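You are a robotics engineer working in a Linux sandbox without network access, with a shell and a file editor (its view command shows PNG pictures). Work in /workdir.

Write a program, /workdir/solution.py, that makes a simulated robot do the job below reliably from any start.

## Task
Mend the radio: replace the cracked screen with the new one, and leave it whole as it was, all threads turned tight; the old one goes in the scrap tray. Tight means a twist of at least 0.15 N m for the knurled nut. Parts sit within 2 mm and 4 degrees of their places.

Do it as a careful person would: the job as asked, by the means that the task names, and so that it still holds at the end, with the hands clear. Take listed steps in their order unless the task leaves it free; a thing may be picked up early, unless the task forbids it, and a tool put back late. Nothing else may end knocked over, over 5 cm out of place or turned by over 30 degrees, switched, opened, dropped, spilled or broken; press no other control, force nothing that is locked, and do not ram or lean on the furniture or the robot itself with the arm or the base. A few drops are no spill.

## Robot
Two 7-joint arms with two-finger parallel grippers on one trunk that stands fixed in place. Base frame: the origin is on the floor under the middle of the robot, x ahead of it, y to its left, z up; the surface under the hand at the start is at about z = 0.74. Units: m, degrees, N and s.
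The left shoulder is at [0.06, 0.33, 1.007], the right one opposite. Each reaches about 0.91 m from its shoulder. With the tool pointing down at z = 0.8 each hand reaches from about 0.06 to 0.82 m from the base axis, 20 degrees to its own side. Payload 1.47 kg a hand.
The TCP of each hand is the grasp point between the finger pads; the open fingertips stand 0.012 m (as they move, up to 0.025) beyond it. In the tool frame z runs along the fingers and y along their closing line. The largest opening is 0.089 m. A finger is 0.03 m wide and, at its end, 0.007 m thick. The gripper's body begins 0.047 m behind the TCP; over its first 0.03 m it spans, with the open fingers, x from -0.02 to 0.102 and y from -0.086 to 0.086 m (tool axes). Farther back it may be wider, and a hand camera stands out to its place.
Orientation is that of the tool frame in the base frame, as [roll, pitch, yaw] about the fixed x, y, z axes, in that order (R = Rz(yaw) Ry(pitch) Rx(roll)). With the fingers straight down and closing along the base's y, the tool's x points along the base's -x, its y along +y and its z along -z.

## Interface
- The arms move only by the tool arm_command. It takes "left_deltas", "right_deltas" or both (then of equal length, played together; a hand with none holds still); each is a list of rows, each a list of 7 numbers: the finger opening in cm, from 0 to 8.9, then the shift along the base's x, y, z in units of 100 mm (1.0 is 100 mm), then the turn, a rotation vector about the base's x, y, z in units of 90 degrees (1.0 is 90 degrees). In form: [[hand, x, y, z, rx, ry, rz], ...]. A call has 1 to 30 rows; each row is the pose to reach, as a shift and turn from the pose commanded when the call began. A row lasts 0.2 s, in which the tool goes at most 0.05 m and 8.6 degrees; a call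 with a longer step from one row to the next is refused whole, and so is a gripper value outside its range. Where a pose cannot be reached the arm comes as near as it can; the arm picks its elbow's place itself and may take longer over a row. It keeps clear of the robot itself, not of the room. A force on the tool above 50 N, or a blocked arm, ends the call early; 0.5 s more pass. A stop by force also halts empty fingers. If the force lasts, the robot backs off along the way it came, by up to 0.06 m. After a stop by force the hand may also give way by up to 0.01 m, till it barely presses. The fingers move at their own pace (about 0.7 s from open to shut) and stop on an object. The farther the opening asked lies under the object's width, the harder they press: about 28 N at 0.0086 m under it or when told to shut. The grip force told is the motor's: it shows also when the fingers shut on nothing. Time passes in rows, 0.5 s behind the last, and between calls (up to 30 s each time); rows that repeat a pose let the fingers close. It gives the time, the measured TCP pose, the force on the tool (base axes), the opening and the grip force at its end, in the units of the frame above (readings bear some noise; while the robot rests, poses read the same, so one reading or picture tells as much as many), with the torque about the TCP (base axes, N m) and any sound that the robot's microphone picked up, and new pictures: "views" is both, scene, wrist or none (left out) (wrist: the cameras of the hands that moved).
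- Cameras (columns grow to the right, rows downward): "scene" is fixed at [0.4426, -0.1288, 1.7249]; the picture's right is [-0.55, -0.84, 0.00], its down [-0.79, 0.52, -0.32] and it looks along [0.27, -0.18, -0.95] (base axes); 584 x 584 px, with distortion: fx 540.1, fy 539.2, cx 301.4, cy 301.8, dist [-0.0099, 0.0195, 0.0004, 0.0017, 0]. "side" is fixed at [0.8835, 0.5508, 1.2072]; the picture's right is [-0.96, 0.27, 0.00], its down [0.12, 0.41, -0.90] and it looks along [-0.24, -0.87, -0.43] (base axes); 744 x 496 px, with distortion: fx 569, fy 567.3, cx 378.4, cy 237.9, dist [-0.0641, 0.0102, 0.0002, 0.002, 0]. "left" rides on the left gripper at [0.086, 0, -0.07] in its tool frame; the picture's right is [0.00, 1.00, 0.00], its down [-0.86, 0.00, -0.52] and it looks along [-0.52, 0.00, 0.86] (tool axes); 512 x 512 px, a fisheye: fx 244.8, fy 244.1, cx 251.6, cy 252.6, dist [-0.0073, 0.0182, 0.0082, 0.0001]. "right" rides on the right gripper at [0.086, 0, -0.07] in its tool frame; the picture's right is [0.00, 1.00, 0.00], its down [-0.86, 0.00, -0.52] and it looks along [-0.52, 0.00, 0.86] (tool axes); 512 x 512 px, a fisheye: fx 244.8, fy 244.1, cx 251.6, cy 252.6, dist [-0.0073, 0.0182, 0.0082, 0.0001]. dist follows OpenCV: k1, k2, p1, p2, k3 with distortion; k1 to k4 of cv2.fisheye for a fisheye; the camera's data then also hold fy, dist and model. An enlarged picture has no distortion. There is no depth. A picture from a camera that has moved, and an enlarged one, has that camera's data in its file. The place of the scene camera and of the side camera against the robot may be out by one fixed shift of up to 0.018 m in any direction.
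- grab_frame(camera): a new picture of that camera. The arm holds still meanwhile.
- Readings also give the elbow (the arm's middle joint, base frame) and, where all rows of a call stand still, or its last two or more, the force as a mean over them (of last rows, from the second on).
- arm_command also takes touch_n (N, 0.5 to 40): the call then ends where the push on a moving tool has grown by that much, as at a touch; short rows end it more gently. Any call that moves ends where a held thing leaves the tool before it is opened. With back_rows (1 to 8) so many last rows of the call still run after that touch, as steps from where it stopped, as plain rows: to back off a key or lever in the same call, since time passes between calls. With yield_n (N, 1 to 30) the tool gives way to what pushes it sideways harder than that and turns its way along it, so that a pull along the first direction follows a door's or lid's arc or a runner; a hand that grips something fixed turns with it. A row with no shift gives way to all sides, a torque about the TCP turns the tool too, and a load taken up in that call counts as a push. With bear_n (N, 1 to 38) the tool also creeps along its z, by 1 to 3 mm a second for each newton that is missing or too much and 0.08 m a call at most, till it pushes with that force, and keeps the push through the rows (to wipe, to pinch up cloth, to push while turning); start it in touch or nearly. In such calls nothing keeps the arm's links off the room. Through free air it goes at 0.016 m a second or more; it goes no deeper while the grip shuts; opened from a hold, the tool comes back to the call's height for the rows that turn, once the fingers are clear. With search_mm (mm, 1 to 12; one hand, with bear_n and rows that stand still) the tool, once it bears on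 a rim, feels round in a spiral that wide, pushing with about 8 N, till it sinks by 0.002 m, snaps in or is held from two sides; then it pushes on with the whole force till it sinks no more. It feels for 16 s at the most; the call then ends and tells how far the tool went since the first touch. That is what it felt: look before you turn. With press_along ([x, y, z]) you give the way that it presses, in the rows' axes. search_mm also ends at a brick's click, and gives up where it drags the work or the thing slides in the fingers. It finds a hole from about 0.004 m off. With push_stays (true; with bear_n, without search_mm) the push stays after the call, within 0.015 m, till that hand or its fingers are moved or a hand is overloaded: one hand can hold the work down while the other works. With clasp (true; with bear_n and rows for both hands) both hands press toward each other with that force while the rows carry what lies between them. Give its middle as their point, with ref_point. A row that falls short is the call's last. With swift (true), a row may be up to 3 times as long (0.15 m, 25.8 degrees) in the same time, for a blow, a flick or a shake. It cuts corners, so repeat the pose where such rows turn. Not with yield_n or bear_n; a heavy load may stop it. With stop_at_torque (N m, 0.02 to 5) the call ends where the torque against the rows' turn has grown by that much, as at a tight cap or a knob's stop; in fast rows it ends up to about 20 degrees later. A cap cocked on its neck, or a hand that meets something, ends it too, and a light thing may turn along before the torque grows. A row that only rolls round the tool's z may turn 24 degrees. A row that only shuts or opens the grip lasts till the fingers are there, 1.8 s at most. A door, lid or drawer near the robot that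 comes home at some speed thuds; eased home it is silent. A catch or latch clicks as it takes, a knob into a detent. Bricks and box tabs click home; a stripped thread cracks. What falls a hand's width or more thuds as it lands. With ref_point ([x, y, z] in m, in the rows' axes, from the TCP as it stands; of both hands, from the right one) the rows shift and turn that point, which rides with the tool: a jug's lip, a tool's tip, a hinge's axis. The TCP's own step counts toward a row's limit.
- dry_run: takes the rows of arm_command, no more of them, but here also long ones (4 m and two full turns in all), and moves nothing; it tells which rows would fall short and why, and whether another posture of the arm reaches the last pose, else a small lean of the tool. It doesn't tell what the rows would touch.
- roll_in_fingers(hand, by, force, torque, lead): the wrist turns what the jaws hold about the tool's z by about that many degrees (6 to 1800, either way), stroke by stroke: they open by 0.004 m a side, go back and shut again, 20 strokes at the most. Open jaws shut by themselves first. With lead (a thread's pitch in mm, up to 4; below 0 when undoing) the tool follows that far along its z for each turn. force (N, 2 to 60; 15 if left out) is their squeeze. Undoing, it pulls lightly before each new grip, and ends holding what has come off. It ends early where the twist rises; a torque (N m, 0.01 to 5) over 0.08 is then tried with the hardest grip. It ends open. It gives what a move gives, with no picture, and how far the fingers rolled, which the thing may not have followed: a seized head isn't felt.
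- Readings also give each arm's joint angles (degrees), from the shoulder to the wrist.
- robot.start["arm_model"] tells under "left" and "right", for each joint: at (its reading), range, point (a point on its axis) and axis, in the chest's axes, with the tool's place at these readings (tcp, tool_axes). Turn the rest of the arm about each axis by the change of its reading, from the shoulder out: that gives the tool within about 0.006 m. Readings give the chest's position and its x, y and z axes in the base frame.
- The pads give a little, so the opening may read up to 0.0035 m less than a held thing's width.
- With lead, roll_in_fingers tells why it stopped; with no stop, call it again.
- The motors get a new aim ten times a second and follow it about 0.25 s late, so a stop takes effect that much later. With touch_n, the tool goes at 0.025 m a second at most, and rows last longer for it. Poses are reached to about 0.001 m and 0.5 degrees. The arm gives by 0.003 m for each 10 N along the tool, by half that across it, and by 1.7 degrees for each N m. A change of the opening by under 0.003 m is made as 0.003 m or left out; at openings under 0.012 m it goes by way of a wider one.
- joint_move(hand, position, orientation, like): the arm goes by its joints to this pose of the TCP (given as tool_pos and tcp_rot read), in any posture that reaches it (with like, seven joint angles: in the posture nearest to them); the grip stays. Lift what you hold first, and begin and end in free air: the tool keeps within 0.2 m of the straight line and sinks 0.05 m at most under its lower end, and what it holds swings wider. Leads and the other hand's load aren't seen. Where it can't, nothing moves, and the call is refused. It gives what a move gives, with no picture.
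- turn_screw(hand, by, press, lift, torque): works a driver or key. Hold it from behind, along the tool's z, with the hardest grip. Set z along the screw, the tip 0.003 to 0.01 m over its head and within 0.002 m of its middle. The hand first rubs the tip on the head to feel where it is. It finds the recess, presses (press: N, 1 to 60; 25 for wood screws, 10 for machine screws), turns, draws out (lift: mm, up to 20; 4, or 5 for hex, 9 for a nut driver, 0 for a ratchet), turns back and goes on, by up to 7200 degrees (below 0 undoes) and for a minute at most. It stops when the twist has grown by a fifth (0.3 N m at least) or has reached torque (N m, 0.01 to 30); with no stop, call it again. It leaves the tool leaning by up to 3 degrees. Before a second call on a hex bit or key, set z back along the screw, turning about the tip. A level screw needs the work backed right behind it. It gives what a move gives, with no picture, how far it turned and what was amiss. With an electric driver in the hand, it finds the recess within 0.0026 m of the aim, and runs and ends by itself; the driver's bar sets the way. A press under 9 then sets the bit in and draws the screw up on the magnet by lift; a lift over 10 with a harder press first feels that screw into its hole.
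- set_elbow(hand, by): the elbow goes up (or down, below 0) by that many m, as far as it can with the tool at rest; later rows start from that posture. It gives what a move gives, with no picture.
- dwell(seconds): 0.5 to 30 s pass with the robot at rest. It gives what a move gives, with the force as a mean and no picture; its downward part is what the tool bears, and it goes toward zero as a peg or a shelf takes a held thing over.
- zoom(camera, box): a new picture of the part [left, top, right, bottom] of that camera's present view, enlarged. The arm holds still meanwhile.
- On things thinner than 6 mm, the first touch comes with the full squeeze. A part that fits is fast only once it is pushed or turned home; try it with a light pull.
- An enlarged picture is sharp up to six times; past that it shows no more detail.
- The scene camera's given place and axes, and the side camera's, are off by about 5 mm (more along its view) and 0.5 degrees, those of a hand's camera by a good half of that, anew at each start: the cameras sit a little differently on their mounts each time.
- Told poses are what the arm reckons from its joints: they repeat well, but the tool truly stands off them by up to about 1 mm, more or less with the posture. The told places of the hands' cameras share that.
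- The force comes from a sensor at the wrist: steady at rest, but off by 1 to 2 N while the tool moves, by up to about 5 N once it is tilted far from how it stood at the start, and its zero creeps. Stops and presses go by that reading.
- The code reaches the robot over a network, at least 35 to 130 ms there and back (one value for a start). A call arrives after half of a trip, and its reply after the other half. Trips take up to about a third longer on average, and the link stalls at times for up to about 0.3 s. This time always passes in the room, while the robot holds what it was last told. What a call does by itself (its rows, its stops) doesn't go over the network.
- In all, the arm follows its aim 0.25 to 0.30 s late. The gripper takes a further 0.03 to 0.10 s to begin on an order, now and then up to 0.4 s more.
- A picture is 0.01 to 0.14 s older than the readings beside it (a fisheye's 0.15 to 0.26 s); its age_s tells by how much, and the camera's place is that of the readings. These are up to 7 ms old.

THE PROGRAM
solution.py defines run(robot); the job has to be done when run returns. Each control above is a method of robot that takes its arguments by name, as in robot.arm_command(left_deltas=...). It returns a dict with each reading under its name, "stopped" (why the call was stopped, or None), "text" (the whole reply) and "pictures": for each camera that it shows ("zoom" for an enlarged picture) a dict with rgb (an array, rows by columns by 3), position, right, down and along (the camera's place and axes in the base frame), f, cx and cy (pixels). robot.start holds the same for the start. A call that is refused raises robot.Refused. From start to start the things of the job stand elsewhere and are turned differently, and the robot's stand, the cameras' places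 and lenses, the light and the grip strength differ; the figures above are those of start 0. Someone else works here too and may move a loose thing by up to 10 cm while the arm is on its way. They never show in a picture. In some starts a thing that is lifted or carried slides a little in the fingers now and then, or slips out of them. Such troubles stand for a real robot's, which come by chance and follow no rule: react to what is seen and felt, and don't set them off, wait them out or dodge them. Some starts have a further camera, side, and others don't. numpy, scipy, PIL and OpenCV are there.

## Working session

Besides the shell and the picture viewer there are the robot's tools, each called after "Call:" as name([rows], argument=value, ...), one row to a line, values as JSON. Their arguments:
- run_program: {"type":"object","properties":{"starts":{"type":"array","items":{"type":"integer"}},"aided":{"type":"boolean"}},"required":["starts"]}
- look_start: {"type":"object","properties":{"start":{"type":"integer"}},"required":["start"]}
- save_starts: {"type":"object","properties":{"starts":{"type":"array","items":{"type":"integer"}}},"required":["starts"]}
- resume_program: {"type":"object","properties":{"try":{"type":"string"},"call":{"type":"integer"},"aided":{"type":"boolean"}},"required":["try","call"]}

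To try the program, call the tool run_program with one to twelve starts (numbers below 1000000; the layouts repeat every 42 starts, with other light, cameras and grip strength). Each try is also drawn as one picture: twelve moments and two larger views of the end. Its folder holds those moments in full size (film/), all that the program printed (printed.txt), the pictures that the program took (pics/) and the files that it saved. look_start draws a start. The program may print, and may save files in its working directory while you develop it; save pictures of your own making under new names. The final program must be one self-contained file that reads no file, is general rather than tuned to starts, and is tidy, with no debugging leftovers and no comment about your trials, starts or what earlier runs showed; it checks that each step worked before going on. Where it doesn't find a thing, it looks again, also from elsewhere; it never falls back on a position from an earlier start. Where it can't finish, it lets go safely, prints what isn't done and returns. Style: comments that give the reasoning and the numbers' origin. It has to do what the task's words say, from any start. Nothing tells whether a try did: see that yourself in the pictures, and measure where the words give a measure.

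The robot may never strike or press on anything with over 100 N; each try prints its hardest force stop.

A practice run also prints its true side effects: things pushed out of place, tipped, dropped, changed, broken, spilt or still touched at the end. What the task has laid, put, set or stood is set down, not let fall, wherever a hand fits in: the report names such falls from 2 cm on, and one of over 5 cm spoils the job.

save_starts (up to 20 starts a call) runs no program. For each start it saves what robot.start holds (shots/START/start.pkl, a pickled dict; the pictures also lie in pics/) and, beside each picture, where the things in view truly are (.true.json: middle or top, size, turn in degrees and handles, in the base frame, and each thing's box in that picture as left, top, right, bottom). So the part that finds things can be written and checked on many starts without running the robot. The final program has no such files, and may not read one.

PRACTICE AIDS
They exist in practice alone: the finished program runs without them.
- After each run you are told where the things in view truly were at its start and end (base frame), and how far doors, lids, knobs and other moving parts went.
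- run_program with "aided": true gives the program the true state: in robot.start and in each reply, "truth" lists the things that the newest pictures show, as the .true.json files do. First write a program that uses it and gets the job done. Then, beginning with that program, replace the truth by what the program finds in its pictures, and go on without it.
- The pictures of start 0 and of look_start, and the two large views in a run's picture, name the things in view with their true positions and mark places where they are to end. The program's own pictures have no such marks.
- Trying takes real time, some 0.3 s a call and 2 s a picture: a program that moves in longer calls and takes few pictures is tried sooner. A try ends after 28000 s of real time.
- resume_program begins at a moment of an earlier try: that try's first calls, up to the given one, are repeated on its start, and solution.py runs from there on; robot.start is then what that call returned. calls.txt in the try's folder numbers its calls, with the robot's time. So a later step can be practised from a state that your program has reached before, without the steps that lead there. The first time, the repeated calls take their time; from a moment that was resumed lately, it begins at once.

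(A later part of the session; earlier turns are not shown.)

View /workdir/runs/026_start96/film.png

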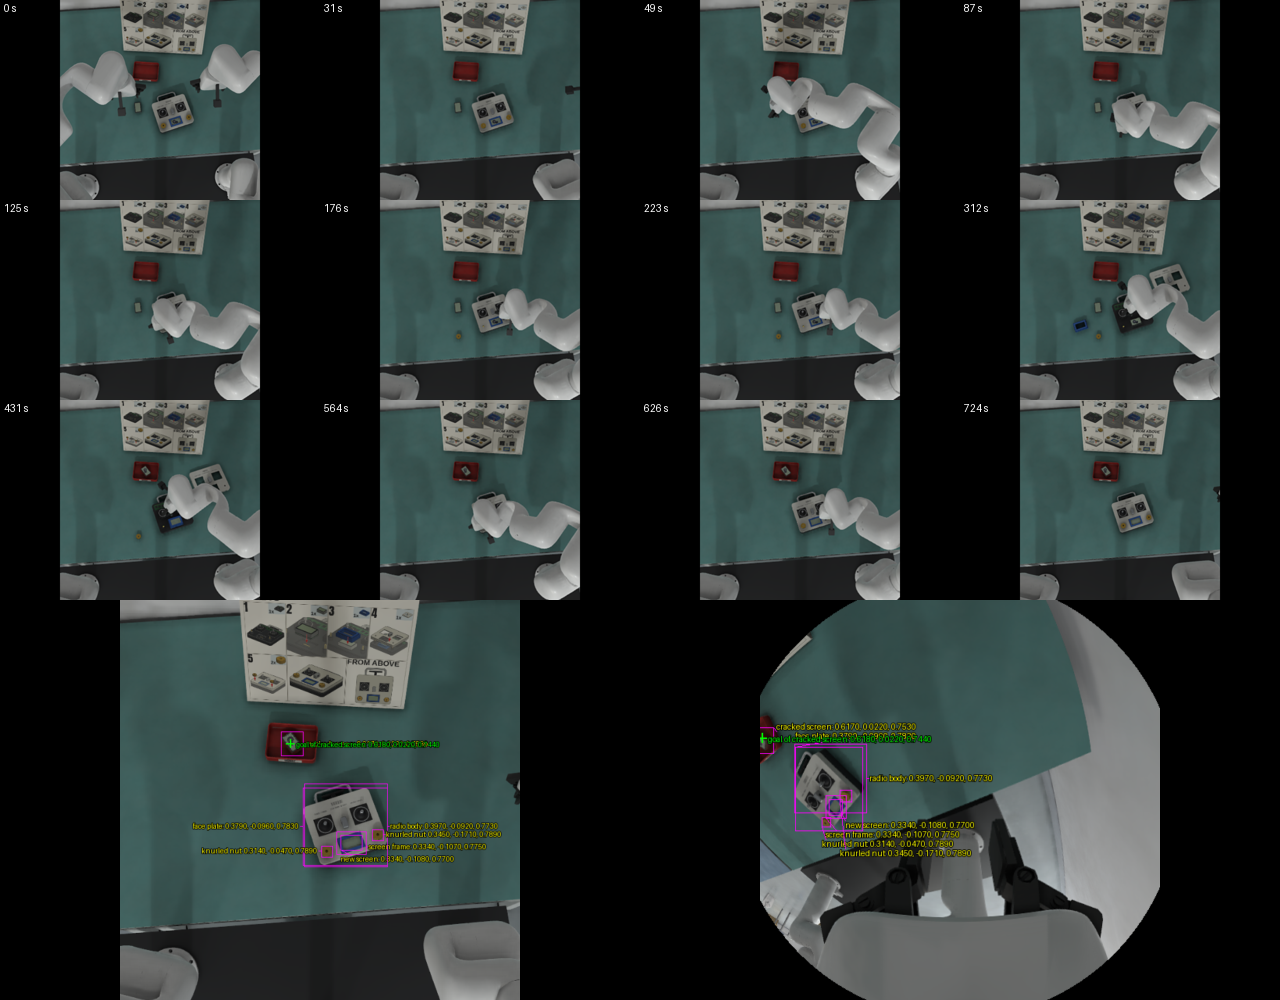

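```bash
cd /workdir/runs && for d in 017* 018* 019* 020_* 021* 022_*; do f=$d/log.txt; [ -f $f ] || f=$d/printed.txt; echo "== $d"; grep -v "^  " $f | grep -v "^done" | cut -c1-160 | head -12; done
```

```text
== 017_start0
grip t=201.1 [0.6179, -0.3249, 0.8098] [179.9, 0.0, 27.1] F [0.4, 0.2, 0.0] M [-0.09, 0.02, -0.01] w 0.0141 28.4 j7 -2.2 | 
lift None t=202.3 [0.6179, -0.3241, 0.8241] [180.0, 0.0, 27.1] F [0.4, 0.3, -0.9] M [-0.04, 0.06, 0.0] w 0.0141 28.1 j7 -3.0 | 
lift None t=203.6 [0.6178, -0.3249, 0.8378] [-179.9, 0.1, 27.1] F [0.3, 0.2, -1.1] M [-0.03, 0.04, 0.0] w 0.0141 28.2 j7 -3.9 | 
lift None t=204.9 [0.6177, -0.3248, 0.8523] [-180.0, 0.0, 27.1] F [0.4, 0.2, -1.1] M [-0.03, 0.06, 0.0] w 0.0141 27.7 j7 -4.7 | 
lift None t=206.2 [0.618, -0.3242, 0.8662] [-180.0, 0.0, 27.1] F [0.2, 0.1, -0.9] M [-0.01, 0.03, 0.0] w 0.0141 27.8 j7 -5.4 | 
PLATE touch (0, 0, 0) t=210.0 [0.6185, -0.3247, 0.8097] [-180.0, 0.0, 27.1] F [0.3, 0.4, 0.2] M [-0.07, -0.11, 0.04] w 0.0141 27.6 j7 -2.3 | stopped in row 10 (
PLATE touch (0.001, 0, 0) t=215.4 [0.6186, -0.3254, 0.8141] [-179.9, 0.1, 27.1] F [0.2, 0.2, 0.0] M [-0.02, 0.08, 0.01] w 0.0141 28.1 j7 -3.2 | stopped in row 1
PLATE touch (0.002, 0, 0) t=222.7 [0.6183, -0.3273, 0.8231] [-180.0, 0.1, 27.1] F [0.4, 0.5, 0.2] M [-0.15, 0.09, -0.01] w 0.0141 27.9 j7 -4.2 | stopped in row 
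PLATE touch (0.0035, 0, 0) t=229.9 [0.6193, -0.3271, 0.8231] [180.0, 0.1, 27.1] F [0.4, 0.6, 0.3] M [-0.08, 0.1, 0.0] w 0.0141 27.4 j7 -4.6 | stopped in row 7 (
PLATE touch (0, 0.002, 0) t=237.0 [0.6193, -0.3243, 0.8228] [-179.9, 0.1, 27.1] F [0.4, 0.4, -1.5] M [-0.08, 0.07, 0.01] w 0.0141 28.5 j7 -4.7 | stopped in row 
PLATE touch (0, -0.002, 0) t=244.8 [0.6172, -0.3249, 0.8141] [180.0, 0.1, 27.2] F [0.9, -0.1, 0.1] M [-0.04, 0.12, 0.04] w 0.0141 27.4 j7 -4.9 | stopped in row 
PLATE touch (0, 0, 2) t=252.1 [0.6175, -0.325, 0.8228] [-179.9, 0.1, 29.0] F [0.4, 0.9, 0.2] M [-0.07, 0.13, -0.02] w 0.0141 27.4 j7 -7.5 | stopped in row 7 (ri
== 018_start0
ax0 cmd [0. 0. 0.] meas [0.3 0.3 0.1] rot [179.9, 0.2, 30.0] cmdyaw 30.00 [-57.0, 22.2, 60.4, 112.8, -23.0, 58.2, -15.9] t 7.8
ax0 cmd [0.3 0.  0. ] meas [0.3 0.3 0.1] rot [180.0, 0.2, 30.0] cmdyaw 30.00 [-57.0, 22.2, 60.4, 112.8, -23.0, 58.2, -15.9] t 8.7
ax0 cmd [0.6 0.  0. ] meas [0.3 0.3 0.1] rot [180.0, 0.2, 30.0] cmdyaw 30.00 [-57.0, 22.2, 60.4, 112.8, -23.0, 58.2, -15.9] t 9.6
ax0 cmd [0.9 0.  0. ] meas [ 1.2 -0.1  0.1] rot [180.0, 0.2, 30.0] cmdyaw 30.00 [-56.9, 22.4, 60.3, 112.6, -23.1, 58.2, -15.9] t 10.4
ax0 cmd [1.2 0.  0. ] meas [ 1.1 -0.1  0.1] rot [179.9, 0.2, 30.0] cmdyaw 30.00 [-56.9, 22.4, 60.3, 112.6, -23.1, 58.2, -15.9] t 11.3
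ax0 cmd [1.5 0.  0. ] meas [1.9 0.4 0. ] rot [179.9, 0.2, 30.0] cmdyaw 30.00 [-56.7, 22.5, 60.2, 112.4, -23.2, 58.3, -15.7] t 12.2
ax0 cmd [1.8 0.  0. ] meas [1.8 0.5 0. ] rot [180.0, 0.2, 30.0] cmdyaw 30.00 [-56.7, 22.5, 60.2, 112.5, -23.2, 58.3, -15.7] t 13.0
ax0 cmd [2.1 0.  0. ] meas [2.4 0.1 0.3] rot [180.0, 0.2, 30.0] cmdyaw 30.00 [-56.5, 22.7, 60.1, 112.2, -23.3, 58.4, -15.7] t 13.9
ax0 cmd [2.4 0.  0. ] meas [2.4 0.1 0.3] rot [179.9, 0.2, 30.0] cmdyaw 30.00 [-56.5, 22.7, 60.1, 112.3, -23.3, 58.4, -15.7] t 14.8
ax0 cmd [2.7 0.  0. ] meas [2.4 0.1 0.3] rot [180.0, 0.2, 30.0] cmdyaw 30.00 [-56.5, 22.7, 60.1, 112.2, -23.3, 58.4, -15.7] t 15.7
ax0 cmd [3. 0. 0.] meas [2.4 0.1 0.3] rot [180.0, 0.2, 30.0] cmdyaw 30.00 [-56.5, 22.7, 60.1, 112.2, -23.3, 58.4, -15.7] t 16.5
ax0 cmd [3.3 0.  0. ] meas [3.9 0.3 0.3] rot [180.0, 0.2, 30.0] cmdyaw 30.00 [-56.2, 23.0, 59.9, 111.9, -23.5, 58.5, -15.6] t 17.4
== 018_start11
ax0 cmd [0. 0. 0.] meas [-0.2 -0.1 -0.3] rot [180.0, 0.2, 30.0] cmdyaw 30.00 [52.0, 21.7, -59.5, 112.9, 22.0, 57.8, -47.9] t 6.1
ax0 cmd [0.3 0.  0. ] meas [-0.2 -0.1 -0.3] rot [180.0, 0.2, 30.0] cmdyaw 30.00 [52.0, 21.7, -59.5, 112.9, 22.0, 57.8, -47.9] t 6.9
ax0 cmd [0.6 0.  0. ] meas [-0.2 -0.1 -0.3] rot [180.0, 0.2, 30.0] cmdyaw 30.00 [52.0, 21.7, -59.5, 112.9, 22.0, 57.8, -47.9] t 7.7
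ax0 cmd [0.9 0.  0. ] meas [ 1.1 -0.1 -0.2] rot [180.0, 0.2, 30.0] cmdyaw 30.00 [51.7, 22.0, -59.3, 112.7, 22.2, 57.9, -48.0] t 8.5
ax0 cmd [1.2 0.  0. ] meas [ 1.  -0.1 -0.3] rot [180.0, 0.2, 30.0] cmdyaw 30.00 [51.7, 21.9, -59.4, 112.7, 22.2, 57.9, -48.0] t 9.3
ax0 cmd [1.5 0.  0. ] meas [ 1.  -0.1 -0.2] rot [180.0, 0.2, 30.0] cmdyaw 30.00 [51.7, 21.9, -59.4, 112.7, 22.2, 57.9, -48.0] t 10.2
ax0 cmd [1.8 0.  0. ] meas [ 2.2 -0.1 -0.2] rot [180.0, 0.2, 30.0] cmdyaw 30.00 [51.5, 22.2, -59.2, 112.4, 22.3, 58.0, -48.1] t 11.0
ax0 cmd [2.1 0.  0. ] meas [ 2.1 -0.2 -0.3] rot [180.0, 0.2, 30.0] cmdyaw 30.00 [51.5, 22.2, -59.2, 112.4, 22.3, 58.0, -48.1] t 11.8
ax0 cmd [2.4 0.  0. ] meas [ 2.1 -0.2 -0.2] rot [180.0, 0.2, 30.0] cmdyaw 30.00 [51.5, 22.2, -59.2, 112.4, 22.3, 58.0, -48.1] t 12.6
ax0 cmd [2.7 0.  0. ] meas [ 3.1 -0.1 -0.2] rot [180.0, 0.2, 30.0] cmdyaw 30.00 [51.3, 22.4, -59.0, 112.2, 22.5, 58.1, -48.1] t 13.4
ax0 cmd [3. 0. 0.] meas [ 3.1 -0.2 -0.4] rot [180.0, 0.2, 30.0] cmdyaw 30.00 [51.3, 22.4, -59.1, 112.2, 22.4, 58.1, -48.1] t 14.2
ax0 cmd [3.3 0.  0. ] meas [ 3.1 -0.2 -0.3] rot [180.0, 0.2, 30.0] cmdyaw 30.00 [51.3, 22.4, -59.1, 112.2, 22.4, 58.1, -48.1] t 15.1
== 019_start0
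grip t=258.9 [0.6191, -0.3244, 0.8098] [-179.8, 0.1, 26.6] F [-0.3, 0.0, 0.0] M [-0.05, 0.19, 0.1] w 0.0141 28.0 j7 -13.4 | 
lifted t=264.1 [0.6189, -0.3252, 0.8665] [-179.8, 0.1, 26.5] F [0.6, 0.4, -0.7] M [-0.07, 0.08, 0.0] w 0.0141 28.5 j7 -15.9 | 
down t=271.3 [0.5305, -0.5705, 0.7838] [-179.9, 0.1, 26.6] F [1.0, 0.4, -0.1] M [-0.03, 0.15, 0.0] w 0.0141 27.7 j7 -43.3 | stopped in row 6 (right hand): the f
grip t=316.7 [0.5739, -0.3475, 0.7918] [-179.8, 0.1, 116.7] F [0.7, 0.4, 0.0] M [-0.07, 0.11, 0.0] w 0.0451 27.7 j7 -106.5 | 
lifted t=321.9 [0.5744, -0.347, 0.8421] [-179.8, 0.1, 116.7] F [0.8, 0.4, -0.3] M [-0.07, 0.11, -0.01] w 0.0451 27.7 j7 -109.3 | 
down t=327.4 [0.5608, -0.1507, 0.7658] [-179.7, 0.1, 116.7] F [0.5, 0.4, 0.0] M [-0.08, 0.08, 0.0] w 0.0451 27.5 j7 -80.2 | stopped in row 7 (right hand): the f
grip t=360.0 [0.5739, -0.3477, 0.793] [-180.0, -0.1, 116.8] F [-0.5, -0.1, 0.6] M [-0.09, 0.1, 0.03] w 0.0318 27.2 j7 -74.0 | 
lifted t=365.2 [0.5738, -0.3475, 0.8425] [-180.0, -0.1, 116.7] F [0.5, 0.4, -0.5] M [-0.07, 0.09, -0.01] w 0.0318 27.8 j7 -74.9 | 
down t=372.7 [0.5599, -0.0395, 0.7724] [-180.0, -0.1, 116.7] F [0.5, 0.6, 0.1] M [-0.11, 0.07, 0.0] w 0.0318 27.7 j7 -47.3 | stopped in row 7 (right hand): the 
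grip t=399.0 [0.4597, -0.219, 0.7675] [-179.8, 0.1, 26.8] F [0.5, 0.4, 0.1] M [-0.07, 0.07, -0.01] w 0.0241 27.8 j7 37.2 | 
lifted t=404.2 [0.46, -0.2191, 0.8076] [-179.8, 0.1, 26.7] F [0.5, 0.4, -0.2] M [-0.08, 0.08, 0.01] w 0.0241 28.3 j7 35.0 | 
down t=408.2 [0.4601, -0.2189, 0.7663] [-179.8, 0.1, 26.7] F [0.4, 0.5, 0.4] M [-0.1, 0.06, 0.01] w 0.0237 27.3 j7 37.1 | stopped in row 16 (right hand): the fo
== 020_start0
take out the face plate: the face plate slipped out of the fingers
take out the face plate: the face plate is nowhere to be seen
take out the face plate: the face plate is nowhere to be seen
take out the face plate: the face plate is nowhere to be seen
take out the face plate: the face plate is nowhere to be seen
not done: take out the face plate; take out the screen frame; put the cracked screen in the scrap tray; fit the new screen; fit the screen frame; fit the face p
END clock 579.0 calls 342
== 020_start1
fit the new screen: the fingers did not shut on the new screen
END clock 707.9 calls 410
== 020_start11
fit the new screen: the right arm did not get where it was sent
fit the new screen: the right arm did not get where it was sent
fit the new screen: the right arm did not get where it was sent
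fit the new screen: the right arm did not get where it was sent
fit the new screen: the right arm did not get where it was sent
not done: fit the new screen; fit the screen frame; fit the face plate; start the left nut; tighten the left nut; start the right nut; tighten the right nut
END clock 495.8 calls 293
== 020_start37
start the left nut: the left nut did not catch its thread
start the left nut: the left nut did not catch its thread
start the right nut: the right nut did not catch its thread
start the right nut: the right nut did not catch its thread
start the right nut: the radio is not where it was
END clock 964.4 calls 568
== 021_start0
0 294.7 [0.6193, -0.3237, 0.8166] [0.4, 0.2, -1.2] [-0.05, 0.06, 0.0] 0.0141 28.3 None []
1 295.6 [0.6193, -0.3242, 0.8243] [0.6, 0.5, -1.0] [-0.07, 0.08, -0.01] 0.0141 28.5 None []
2 296.4 [0.6198, -0.3239, 0.8309] [0.6, 0.4, -1.2] [-0.07, 0.08, 0.0] 0.0141 28.0 None []
3 297.3 [0.6197, -0.3237, 0.8378] [0.7, 0.1, -1.4] [-0.04, 0.1, 0.0] 0.0141 28.0 None []
4 298.2 [0.6197, -0.3241, 0.8447] [0.6, 0.3, -1.1] [-0.06, 0.08, 0.0] 0.0141 27.8 None []
5 299.1 [0.6194, -0.3241, 0.8519] [0.7, 0.3, -1.2] [-0.06, 0.1, -0.01] 0.0141 27.6 None []
6 299.9 [0.6198, -0.324, 0.8593] [0.8, 0.4, 0.0] [-0.07, 0.12, 0.0] 0.0126 1.5 None []
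7 300.4 [0.6197, -0.3239, 0.8603] [0.7, 0.2, 0.0] [-0.03, 0.1, 0.0] 0.0 21.9 stopped in row 1 (right hand): the held thing left the tool; the commanded pose is 
8 301.3 [0.6196, -0.3234, 0.8668] [0.2, 0.5, -0.4] [-0.09, 0.05, 0.0] 0.0 21.8 None []
0 302.2 [0.6199, -0.3238, 0.8673] [0.4, 0.6, -0.4] [-0.09, 0.07, 0.0] 0.0 22.4 None []
1 303.1 [0.6199, -0.3238, 0.8673] [0.4, 0.6, -0.3] [-0.1, 0.07, 0.0] 0.0 22.5 None []
2 303.9 [0.6199, -0.3238, 0.8673] [0.4, 0.5, -0.5] [-0.09, 0.07, 0.0] 0.0 22.5 None []
== 022_start0
unscrew the right nut: the right nut slipped out of the fingers
unscrew the right nut: something is in the way of the fingers at the right nut
unscrew the right nut: something is in the way of the fingers at the right nut
fit the new screen: the new screen does not go into its seat
fit the new screen: the new screen does not go into its seat
fit the new screen: the new screen does not go into its seat
fit the new screen: the new screen does not go into its seat
fit the new screen: the new screen does not go into its seat
fit the new screen: the new screen does not go into its seat
not done: fit the new screen; fit the screen frame; fit the face plate; screw the left nut on tight; screw the right nut on tight; see that the cracked screen s
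END clock 736.1 calls 434
== 022_start10
take out the face plate: the face plate met something on its way down
the radio is mended
END clock 780.9 calls 461
== 022_start11
fit the new screen: the new screen slipped out of the fingers
screw the left nut on tight: the left nut does not sit in its seat
screw the left nut on tight: the left nut slipped out of the fingers
screw the left nut on tight: the right arm did not get where it was sent
the radio is mended
END clock 947.3 calls 562
== 022_start22
the radio is mended
END clock 813.1 calls 470
== 022_start37
fit the face plate: the face plate slipped out of the fingers
screw the left nut on tight: the left nut does not sit in its seat
the radio is mended
END clock 797.5 calls 476
== 022_start5
the radio is mended
END clock 705.6 calls 431
```

```bash
cd /workdir/runs && for d in 020_* 022_*; do f=$d/log.txt; [ -f $f ] || f=$d/printed.txt; grep -n -B4 -A14 "slipped out" $f | cut -c1-250; done | head -120
```

```text
179-  [ 293.7 #171] fit PLATE take_hold (615.9 -325.8 766.0 | 0.0 0.0 -62.7) d (0.2 0.1 0.0 | 0.0 0.0 0.1) q 0.73 pic 171
180-  [ 293.7 #171] fit PLATE take_hold (615.9 -325.9 765.3 | -0.2 -0.1 -62.7) d (0.1 -0.1 -0.7 | -0.2 -0.1 -0.0) q 0.97 pic 171
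181-    [ 296.0 #172] r move 7 [ 0.    0.    0.   50.19  0.    0.    0.  ]  -> [ 619.8 -324.1  860.8] [180.0, 0.0, 27.3] F [0.8, 0.3, -0.1] Mz 0.0 w 0.0126 j -57.7 -61.8 | 
182-    [ 296.6 #173] r move 14 [   0.    -80.76 -244.72    0.01   -0.04   -0.13    0.11]  -> [ 617.4 -329.5  860.5] [180.0, 0.0, 27.3] F [0.8, 0.2, -0.1] Mz 0.0 w 0.0 j -57.5 -62.4 | stopped in row 1 (right hand): the held thing left the tool; the c
183:take out the face plate: the face plate slipped out of the fingers
184-    [ 297.9 #174] r set_fingers 1 [4. 0. 0. 0. 0. 0. 0.]  -> [ 617.4 -329.4  860.4] [-179.9, 0.0, 27.3] F [0.7, 0.4, -0.2] Mz 0.01 w 0.04 j -57.5 -62.4 | 
185-    [ 299.9 #175] r move 7 [  4.   -18.61  -1.4   35.5   -0.    -0.   -27.4 ]  -> [ 598.9 -330.9  896.3] [180.0, -0.2, 0.1] F [0.5, 0.6, -0.1] Mz -0.01 w 0.04 j -57.2 -36.6 | 
186-  [ 299.9 #176] fit PLATE recognise (615.6 -333.1 739.4 | 0.0 0.0 -62.7) d (2.8 0.6 -0.6 | 0.0 0.0 -0.1) q 0.29 pic 176
187-  [ 299.9 #176] fit PLATE recognise (620.1 -330.5 740.2 | 0.0 0.0 -62.7) d (0.7 2.3 0.2 | 0.0 0.0 0.3) q 0.44 pic 176
188-  [ 299.9 #176] fit PLATE recognise (620.1 -330.5 740.2 | 0.0 0.0 117.3) d (-0.7 -2.3 0.2 | 0.0 0.0 0.3) q 0.50 pic 176
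189-  [ 299.9 #176] fit PLATE recognise (569.0 -226.7 740.0 | 0.0 0.0 148.8) d (-2.4 -6.3 -0.0 | 0.0 0.0 -1.2) q 0.03 pic 176
190-  [ 299.9 #176] fit PLATE recognise (562.1 -234.9 739.9 | 0.0 0.0 -28.0) d (0.6 -4.3 -0.1 | 0.0 0.0 2.0) q 0.03 pic 176
191-    [ 302.2 #177] r move 5 [ 4.   -0.03  0.   49.91 -0.    0.06 -0.06]  -> [ 598.6 -331.2  945.8] [-180.0, -0.1, -0.4] F [0.7, 0.6, -0.4] Mz -0.01 w 0.04 j -54.7 -34.6 | 
192-    [ 304.6 #179] r move 5 [  4.    -7.94  -1.85 -49.94   0.     0.03  -0.12]  -> [ 591.1 -332.9  895.9] [180.0, 0.2, -0.4] F [0.6, 0.6, 0.0] Mz 0.0 w 0.04 j -56.8 -36.7 | 
193-  [ 304.6 #180] fit PLATE recognise (604.0 -338.4 742.0 | 0.0 0.0 -62.7) d (4.1 -4.0 2.0 | 0.0 0.0 0.3) q 0.38 pic 180
194-  [ 304.6 #180] fit PLATE recognise (621.0 -330.2 740.2 | 0.0 0.0 -62.7) d (-0.1 1.4 0.2 | 0.0 0.0 0.3) q 0.43 pic 180
195-  [ 304.6 #180] fit PLATE recognise (621.0 -330.2 740.2 | 0.0 0.0 117.3) d (0.1 -1.4 0.2 | 0.0 0.0 0.3) q 0.50 pic 180
196-  [ 304.6 #180] fit PLATE recognise (562.9 -229.0 739.9 | 0.0 0.0 151.6) d (0.8 -4.0 -0.1 | 0.0 0.0 -1.4) q 0.05 pic 180
197-  [ 304.6 #180] fit PLATE recognise (561.2 -232.9 739.9 | 0.0 0.0 -24.1) d (-0.5 -0.2 -0.1 | 0.0 0.0 2.9) q 0.04 pic 180
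157-    [ 263.5 #144] r move 8 [   0.    -30.64 -113.67    0.     -0.     -0.     -0.08]  -> [ 570.  -520.7  844. ] [-179.8, -0.1, -11.2] F [0.4, 0.5, -0.1] Mz -0.01 w 0.0241 g 27.8 j -16 22 -4 -11 | 
158-  [ 263.5 #145] askew NUT measure_hold<set_down (569.8 -520.7 815.6 | 0.2 -0.1 -11.2) d (-0.2 -0.1 -0.4 | -0.0 0.0 0.0) q 1.00 pic 145
159-    [ 265.2 #146] r move 4 [ 0.    0.24  0.26  0.39 -0.05  0.04 -0.06]  -> [ 570.1 -520.7  843.9] [-179.8, -0.1, -11.2] F [0.5, 0.5, 0.0] Mz 0.01 w 0.0241 g 28.0 j -16 22 -4 -11 | 
160-    [ 267.2 #147] r move 13 [  0.     0.04   0.23 -63.85  -0.05   0.04  -0.06] {'touch_n': 4} -> [ 570.5 -519.7  804.3] [-179.7, 0.1, -11.7] F [0.4, 0.2, -0.2] Mz 0.01 w 0.0 g 17.4 j -16 26 -4 -10 | stopped in row 9 (right hand): the held thing l
161:unscrew the right nut: the right nut slipped out of the fingers
162-    [ 268.5 #148] r set_fingers 1 [4.13 0.   0.   0.   0.   0.   0.  ]  -> [ 570.5 -519.7  804.6] [-179.8, 0.0, -11.7] F [0.5, 0.3, 0.1] Mz 0.0 w 0.0414 g 0.0 j -16 26 -4 -10 | 
163-    [ 269.8 #149] r move 3 [ 4.13  0.    0.   39.7   0.    0.    0.  ]  -> [ 569.9 -519.5  843.6] [-179.8, 0.0, -11.7] F [0.7, 0.1, -0.2] Mz 0.0 w 0.0414 g 0.1 j -16 22 -4 -10 | 
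164-    [ 271.4 #150] r move 5 [  4.13 -37.76  14.04  30.    -0.32  -0.01  -8.68]  -> [ 532.8 -505.4  874.1] [179.8, -0.1, -20.4] F [0.5, 0.4, 0.2] Mz 0.0 w 0.0414 g 0.1 j -14 12 -5 0 | 
165-  [ 271.4 #151] recog NUT sight<look (535.2 -513.7 738.2 | 0.0 0.0 -11.7) d (-35.5 -1.3 -1.8 | 0.0 0.0 -0.0) q 0.73 pic 151
166-  [ 271.4 #151] recog NUT sight<look (543.0 -515.8 754.6 | 0.0 0.0 -11.7) d (-27.4 -1.8 -0.4 | 0.0 0.0 -0.0) q 0.47 pic 151
167-  [ 271.4 #151] recog NUT sight<look (550.2 -517.8 769.8 | 0.0 0.0 -11.7) d (-20.0 -2.3 -0.2 | 0.0 0.0 -0.0) q 0.30 pic 151
168-  [ 271.4 #151] recog NUT sight<look (557.3 -519.8 784.9 | 0.0 0.0 -11.7) d (-12.6 -2.8 -0.1 | 0.0 0.0 -0.0) q 0.27 pic 151
169-  [ 271.4 #151] recog NUT sight<look (564.2 -521.7 799.9 | 0.0 0.0 -11.7) d (-5.5 -3.3 -0.1 | 0.0 0.0 -0.0) q 0.21 pic 151
170-  [ 271.4 #151] askew NUT sight<look (533.1 -513.0 731.7 | 0.3 -9.1 -11.7) d (-2.1 0.3 -6.5 | 0.3 -9.1 -0.0) q 0.92 pic 151
171-  [ 271.4 #151] askew NUT sight<look (535.4 -513.8 736.0 | -0.1 -11.2 -11.7) d (-7.9 0.4 -18.6 | -0.1 -11.2 0.0) q 0.92 pic 151
172-  [ 271.4 #151] askew NUT sight<look (538.1 -514.7 741.5 | -1.4 -13.7 -11.5) d (-12.4 0.6 -28.3 | -1.4 -13.7 0.2) q 0.84 pic 151
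173-    [ 273.5 #152] r move 5 [  4.13 -36.93   7.01 -30.03   0.07   0.01  -0.76]  -> [ 495.3 -498.   844.1] [179.8, -0.1, -20.9] F [0.7, 0.4, -0.1] Mz 0.0 w 0.0414 g 0.0 j -14 9 -6 -1 | 
174-  [ 273.5 #153] recog NUT sight<look (535.1 -513.5 738.6 | 0.0 0.0 -11.7) d (2.1 -0.1 -1.4 | 0.0 0.0 0.0) q 0.78 pic 153
175-  [ 273.5 #153] recog NUT sight<look (540.3 -515.1 753.7 | 0.0 0.0 -11.7) d (7.4 -0.6 -1.3 | 0.0 0.0 0.0) q 0.48 pic 153
265-    [ 418.4 #236] r move 4 [ 6.9   0.03  0.46  0.   -0.02 -0.02  0.05]  -> [767.5 -13.8 843.9] [-179.9, -20.0, 53.5] F [-0.5, -0.9, 0.3] Mz 0.0 w 0.0688 g 0.1 j 10 63 23 -28 | 
266-    [ 422.0 #237] r move 15 [  6.9   -0.01  -0.04 -70.48  -0.02  -0.02   0.04] {'touch_n': 5} -> [767.6 -13.7 773.5] [-179.9, -20.0, 53.5] F [-0.2, -0.8, 0.4] Mz 0.0 w 0.0688 g 0.1 j 11 69 22 -29 | 
267-    [ 423.5 #238] r set_fingers 1 [0. 0. 0. 0. 0. 0. 0.]  -> [767.6 -14.  773.4] [-179.9, -20.0, 53.5] F [-0.2, -0.9, 0.4] Mz 0.01 w 0.0522 g 27.4 j 11 69 22 -29 | 
268-    [ 426.1 #239] r move 10 [ 0.    0.    0.   76.39  0.    0.    0.  ]  -> [767.8 -14.  849.9] [180.0, -20.2, 53.4] F [-0.4, -0.8, -0.1] Mz 0.01 w 0.0148 g 2.8 j 10 62 23 -28 | stopped in row 10 (right hand): the held thing left the tool; the co
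269:fit the new screen: the new screen slipped out of the fingers
270-    [ 427.5 #240] r set_fingers 1 [6.9 0.  0.  0.  0.  0.  0. ]  -> [767.6 -13.7 850. ] [-179.9, -20.1, 53.5] F [-0.6, -1.0, 0.1] Mz -0.01 w 0.0692 g 0.1 j 10 62 23 -28 | 
271-    [ 429.7 #241] r move 8 [  6.9  -45.26 -15.97  20.79  -6.47   8.03 -28.96]  -> [722.2 -30.2 871.1] [-179.9, -10.3, 24.5] F [-0.3, -0.3, -0.1] Mz 0.0 w 0.0692 g 0.1 j 17 51 13 5 | 
272-  [ 429.7 #242] recog SCREEN sight<look (763.3 -27.6 739.7 | 0.0 0.0 141.4) d (-4.5 21.9 -0.3 | 0.0 0.0 -2.2) q 1.00 pic 242
273-  [ 429.7 #242] recog SCREEN sight<look (763.3 -27.5 740.2 | 0.0 0.0 141.4) d (-4.5 21.8 -14.8 | 0.0 0.0 -2.2) q 1.00 pic 242
274-  [ 429.7 #242] recog SCREEN sight<look (763.4 -27.3 741.4 | 0.0 0.0 141.4) d (-4.5 21.6 -28.6 | 0.0 0.0 -2.2) q 1.00 pic 242
275-  [ 429.7 #242] recog SCREEN sight<look (764.0 -25.0 754.1 | 0.0 0.0 141.2) d (-3.6 19.5 -30.9 | 0.0 0.0 -2.4) q 0.47 pic 242
276-  [ 429.7 #242] recog SCREEN sight<look (763.0 -18.1 800.0 | 0.0 0.0 141.3) d (1.3 14.4 0.0 | 0.0 0.0 -2.2) q 0.35 pic 242
277-  [ 429.7 #242] askew SCREEN sight<look (763.3 -27.6 739.7 | 0.0 0.0 141.4) d (0.0 0.0 -0.0 | 0.0 0.0 -0.0) q 1.00 pic 242
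278-  [ 429.7 #242] askew SCREEN sight<look (763.3 -27.6 739.7 | 0.0 0.0 141.4) d (0.0 0.1 -0.4 | 0.0 0.0 0.0) q 1.00 pic 242
279-  [ 429.7 #242] askew SCREEN sight<look (763.3 -27.5 739.8 | 0.0 0.0 141.4) d (-0.0 0.3 -1.6 | 0.0 0.0 0.0) q 1.00 pic 242
280-    [ 431.8 #243] r move 4 [  6.9   -2.97 -16.36 -25.9   -2.08   4.64  -1.14]  -> [719.3 -46.2 845. ] [-180.0, -5.0, 23.3] F [-0.3, -0.3, -0.2] Mz 0.0 w 0.0692 g 0.0 j 17 56 12 4 | 
281-  [ 431.8 #244] recog SCREEN sight<look (763.4 -27.4 739.6 | 0.0 0.0 141.4) d (0.0 -0.2 -0.4 | 0.0 0.0 -0.0) q 1.00 pic 244
282-  [ 431.8 #244] recog SCREEN sight<look (763.4 -27.4 739.8 | 0.0 0.0 141.4) d (-0.0 -0.2 -15.2 | 0.0 0.0 -0.0) q 1.00 pic 244
283-  [ 431.8 #244] recog SCREEN sight<look (763.5 -27.4 740.1 | 0.0 0.0 141.4) d (-0.0 -0.2 -29.9 | 0.0 0.0 -0.0) q 1.00 pic 244
--
441-  [ 617.8 #365] askew NUT measure_hold<set_down (615.4 2.8 814.0 | 8.3 -6.1 10.9) d (0.3 1.2 -2.5 | 8.1 -6.1 -0.4) q 1.00 pic 365
442-    [ 619.0 #366] r move 5 [ 0.    2.14  3.22  1.32 -9.18  4.41  0.07]  -> [619.3   4.7 845.3] [171.4, 12.7, 10.4] F [-0.6, 2.3, -4.8] Mz 0.02 w 0.0252 g 28.1 j 33 70 -4 19 | 
443-    [ 619.8 #367] r move 4 [ 0.    1.78  1.7   0.52 -5.36  2.57  0.11]  -> [619.6   4.4 845.6] [171.5, 12.7, 10.4] F [-0.5, 2.3, -4.4] Mz 0.01 w 0.0252 g 28.2 j 33 70 -4 19 | 
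444-    [ 621.5 #368] r move 17 [   0.   -119.6  -304.4   124.4     9.59  -11.88  -11.28]  -> [583.9 -86.6 882. ] [173.8, 8.9, 7.5] F [-0.1, 0.1, 0.3] Mz 0.02 w 0.0 g 17.8 j 32 33 -8 16 | stopped in row 5 (right hand): the held thing left the tool; t
445:screw the left nut on tight: the left nut slipped out of the fingers
446-    [ 622.7 #369] r set_fingers 1 [4.13 0.   0.   0.   0.   0.   0.  ]  -> [583.9 -86.6 881.7] [173.8, 9.0, 7.6] F [-0.4, -0.2, -0.1] Mz 0.02 w 0.0407 g 0.0 j 32 34 -8 16 | 
447-    [ 624.7 #370] r move 7 [  4.13 -39.36 -18.6   -8.     8.45  -6.84  16.85]  -> [ 544.6 -105.3  874. ] [-180.0, 0.1, 24.8] F [-0.4, 0.2, -0.1] Mz 0.01 w 0.0407 g 0.1 j 29 18 -5 -1 | 
448-  [ 624.7 #371] recog NUT sight<look (587.5 -40.5 740.6 | 0.0 0.0 7.7) d (13.0 46.5 0.6 | 0.0 0.0 -0.0) q 0.48 pic 371
449-  [ 624.7 #371] recog NUT sight<look (591.3 -42.5 755.1 | 0.0 0.0 7.7) d (16.6 44.1 0.1 | 0.0 0.0 -0.0) q 0.41 pic 371
450-  [ 624.7 #371] recog NUT sight<look (597.7 -44.9 780.2 | 0.0 0.0 7.7) d (22.6 40.8 10.2 | 0.0 0.0 -0.0) q 0.95 pic 371
451-  [ 624.7 #371] recog NUT sight<look (599.1 -45.9 786.3 | 0.0 0.0 7.7) d (23.8 39.6 1.3 | 0.0 0.0 -0.0) q 1.00 pic 371
452-  [ 624.7 #371] recog NUT sight<look (600.1 -46.7 792.0 | 0.0 0.0 7.7) d (24.7 38.7 -8.0 | 0.0 0.0 -0.0) q 0.97 pic 371
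453-  [ 624.7 #371] askew NUT sight<look (599.3 -46.0 787.2 | 0.0 0.0 7.7) d (0.2 -0.1 0.9 | 0.0 0.0 0.0) q 1.00 pic 371
454-  [ 624.7 #371] askew NUT sight<look (599.6 -46.3 789.5 | 0.0 0.0 7.7) d (-0.4 0.4 -2.4 | 0.0 0.0 0.0) q 1.00 pic 371
455-  [ 624.7 #371] askew NUT sight<look (598.7 -45.6 784.5 | 0.0 0.0 7.7) d (0.9 -0.8 4.3 | 0.0 0.0 0.0) q 1.00 pic 371
456-    [ 626.8 #372] r move 5 [ 4.13 19.32 40.59 17.19  0.01 -0.03  2.91]  -> [563.5 -64.5 891.2] [-180.0, -0.1, 27.7] F [-0.3, 0.1, 0.2] Mz 0.01 w 0.0407 g 0.0 j 30 23 -3 -1 | 
457-  [ 626.8 #373] recog NUT sight<look (583.8 -53.8 740.1 | 0.0 0.0 7.7) d (-16.4 -5.6 0.1 | 0.0 0.0 -0.0) q 0.33 pic 373
458-  [ 626.8 #373] recog NUT sight<look (588.7 -51.3 755.3 | 0.0 0.0 7.7) d (-11.2 -3.9 0.3 | 0.0 0.0 -0.0) q 0.46 pic 373
459-  [ 626.8 #373] recog NUT sight<look (594.5 -48.3 773.2 | 0.0 0.0 7.7) d (-5.0 -1.6 3.2 | 0.0 0.0 0.0) q 0.66 pic 373
317-    [ 477.6 #280] r move 4 [ 3.11 -0.22 -0.22 -0.15 -0.   -0.06  0.07]  -> [ 604.2 -480.4  844.1] [-180.0, 0.2, -2.5] F [-0.4, 0.3, -0.2] Mz 0.01 w 0.0312 g 0.0 j -25 26 11 -8 | 
318-    [ 480.6 #281] r move 12 [  3.11   0.07   0.11 -59.5   -0.    -0.06   0.07] {'touch_n': 5} -> [ 603.7 -479.8  784. ] [179.8, 0.0, -2.0] F [-0.4, 0.5, 0.2] Mz 0.02 w 0.0312 g 0.0 j -24 32 10 -7 | 
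319-    [ 481.6 #282] r set_fingers 1 [0. 0. 0. 0. 0. 0. 0.]  -> [ 604.1 -479.8  784.4] [179.8, -0.1, -2.0] F [0.1, 0.8, -0.3] Mz 0.01 w 0.0139 g 27.5 j -24 32 10 -7 | 
320-    [ 484.2 #283] r move 10 [ 0.    0.    0.   75.33  0.    0.    0.  ]  -> [ 604.2 -479.8  860.3] [179.8, -0.1, -2.0] F [-0.1, 0.1, 0.0] Mz -0.01 w 0.0 g 21.6 j -25 24 11 -9 | stopped in row 10 (right hand): the held thing left the tool; the com
321:fit the face plate: the face plate slipped out of the fingers
322-    [ 485.4 #284] r set_fingers 1 [3.11 0.   0.   0.   0.   0.   0.  ]  -> [ 604.1 -479.8  860.2] [179.8, -0.1, -2.0] F [0.0, 0.3, 0.0] Mz 0.0 w 0.0307 g 0.1 j -25 24 11 -9 | 
323-    [ 487.0 #285] r move 5 [  3.11 -18.13   3.94  65.7    0.21   0.07 -13.5 ]  -> [ 585.9 -475.4  926.1] [-180.0, 0.0, -15.5] F [0.0, 0.3, -0.4] Mz 0.01 w 0.0307 g 0.0 j -24 16 9 2 | 
324-  [ 487.0 #286] recog PLATE sight<look (601.8 -483.5 740.5 | 0.0 0.0 -93.0) d (3.6 1.4 0.5 | 0.0 0.0 -0.8) q 1.00 pic 286
325-  [ 487.0 #286] recog PLATE sight<look (601.8 -483.5 740.6 | 0.0 0.0 -93.0) d (3.6 1.4 -14.4 | 0.0 0.0 -0.8) q 1.00 pic 286
326-  [ 487.0 #286] recog PLATE sight<look (601.8 -483.5 740.6 | 0.0 0.0 -93.0) d (3.6 1.5 -29.4 | 0.0 0.0 -0.8) q 1.00 pic 286
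327-  [ 487.0 #286] recog PLATE sight<look (600.3 -469.8 785.0 | 0.0 0.0 87.0) d (-10.1 -0.6 0.0 | 0.0 0.0 179.2) q 0.41 pic 286
328-  [ 487.0 #286] recog PLATE sight<look (599.2 -477.9 798.7 | 0.0 0.0 -93.0) d (-2.0 -1.4 -1.3 | 0.0 0.0 -0.7) q 0.26 pic 286
329-  [ 487.0 #286] askew PLATE sight<look (601.8 -483.5 740.5 | 0.0 0.0 -93.0) d (0.0 0.0 0.0 | 0.0 0.0 0.0) q 1.00 pic 286
330-  [ 487.0 #286] askew PLATE sight<look (601.8 -483.5 740.5 | 0.0 0.0 -93.0) d (0.0 -0.0 -0.0 | 0.0 0.0 -0.0) q 1.00 pic 286
331-  [ 487.0 #286] askew PLATE sight<look (601.8 -483.5 740.5 | 0.0 0.0 -93.0) d (0.0 -0.0 -0.1 | 0.0 0.0 -0.0) q 1.00 pic 286
332-    [ 489.7 #287] r move 4 [  3.11   1.37  -3.69 -29.51  -0.     0.    -0.32]  -> [ 587.1 -479.3  896.5] [-180.0, -0.2, -15.9] F [-0.4, 0.1, 0.0] Mz 0.01 w 0.0307 g 0.1 j -24 18 9 2 | 
333-  [ 489.7 #288] recog PLATE sight<look (601.9 -483.4 740.5 | 0.0 0.0 -93.0) d (-0.1 0.0 0.5 | 0.0 0.0 0.0) q 1.00 pic 288
334-  [ 489.7 #288] recog PLATE sight<look (601.9 -483.4 740.5 | 0.0 0.0 -93.0) d (-0.1 0.0 -14.5 | 0.0 0.0 0.0) q 1.00 pic 288
335-  [ 489.7 #288] recog PLATE sight<look (601.9 -483.4 740.6 | 0.0 0.0 -93.0) d (-0.1 0.0 -29.4 | 0.0 0.0 0.0) q 1.00 pic 288
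```

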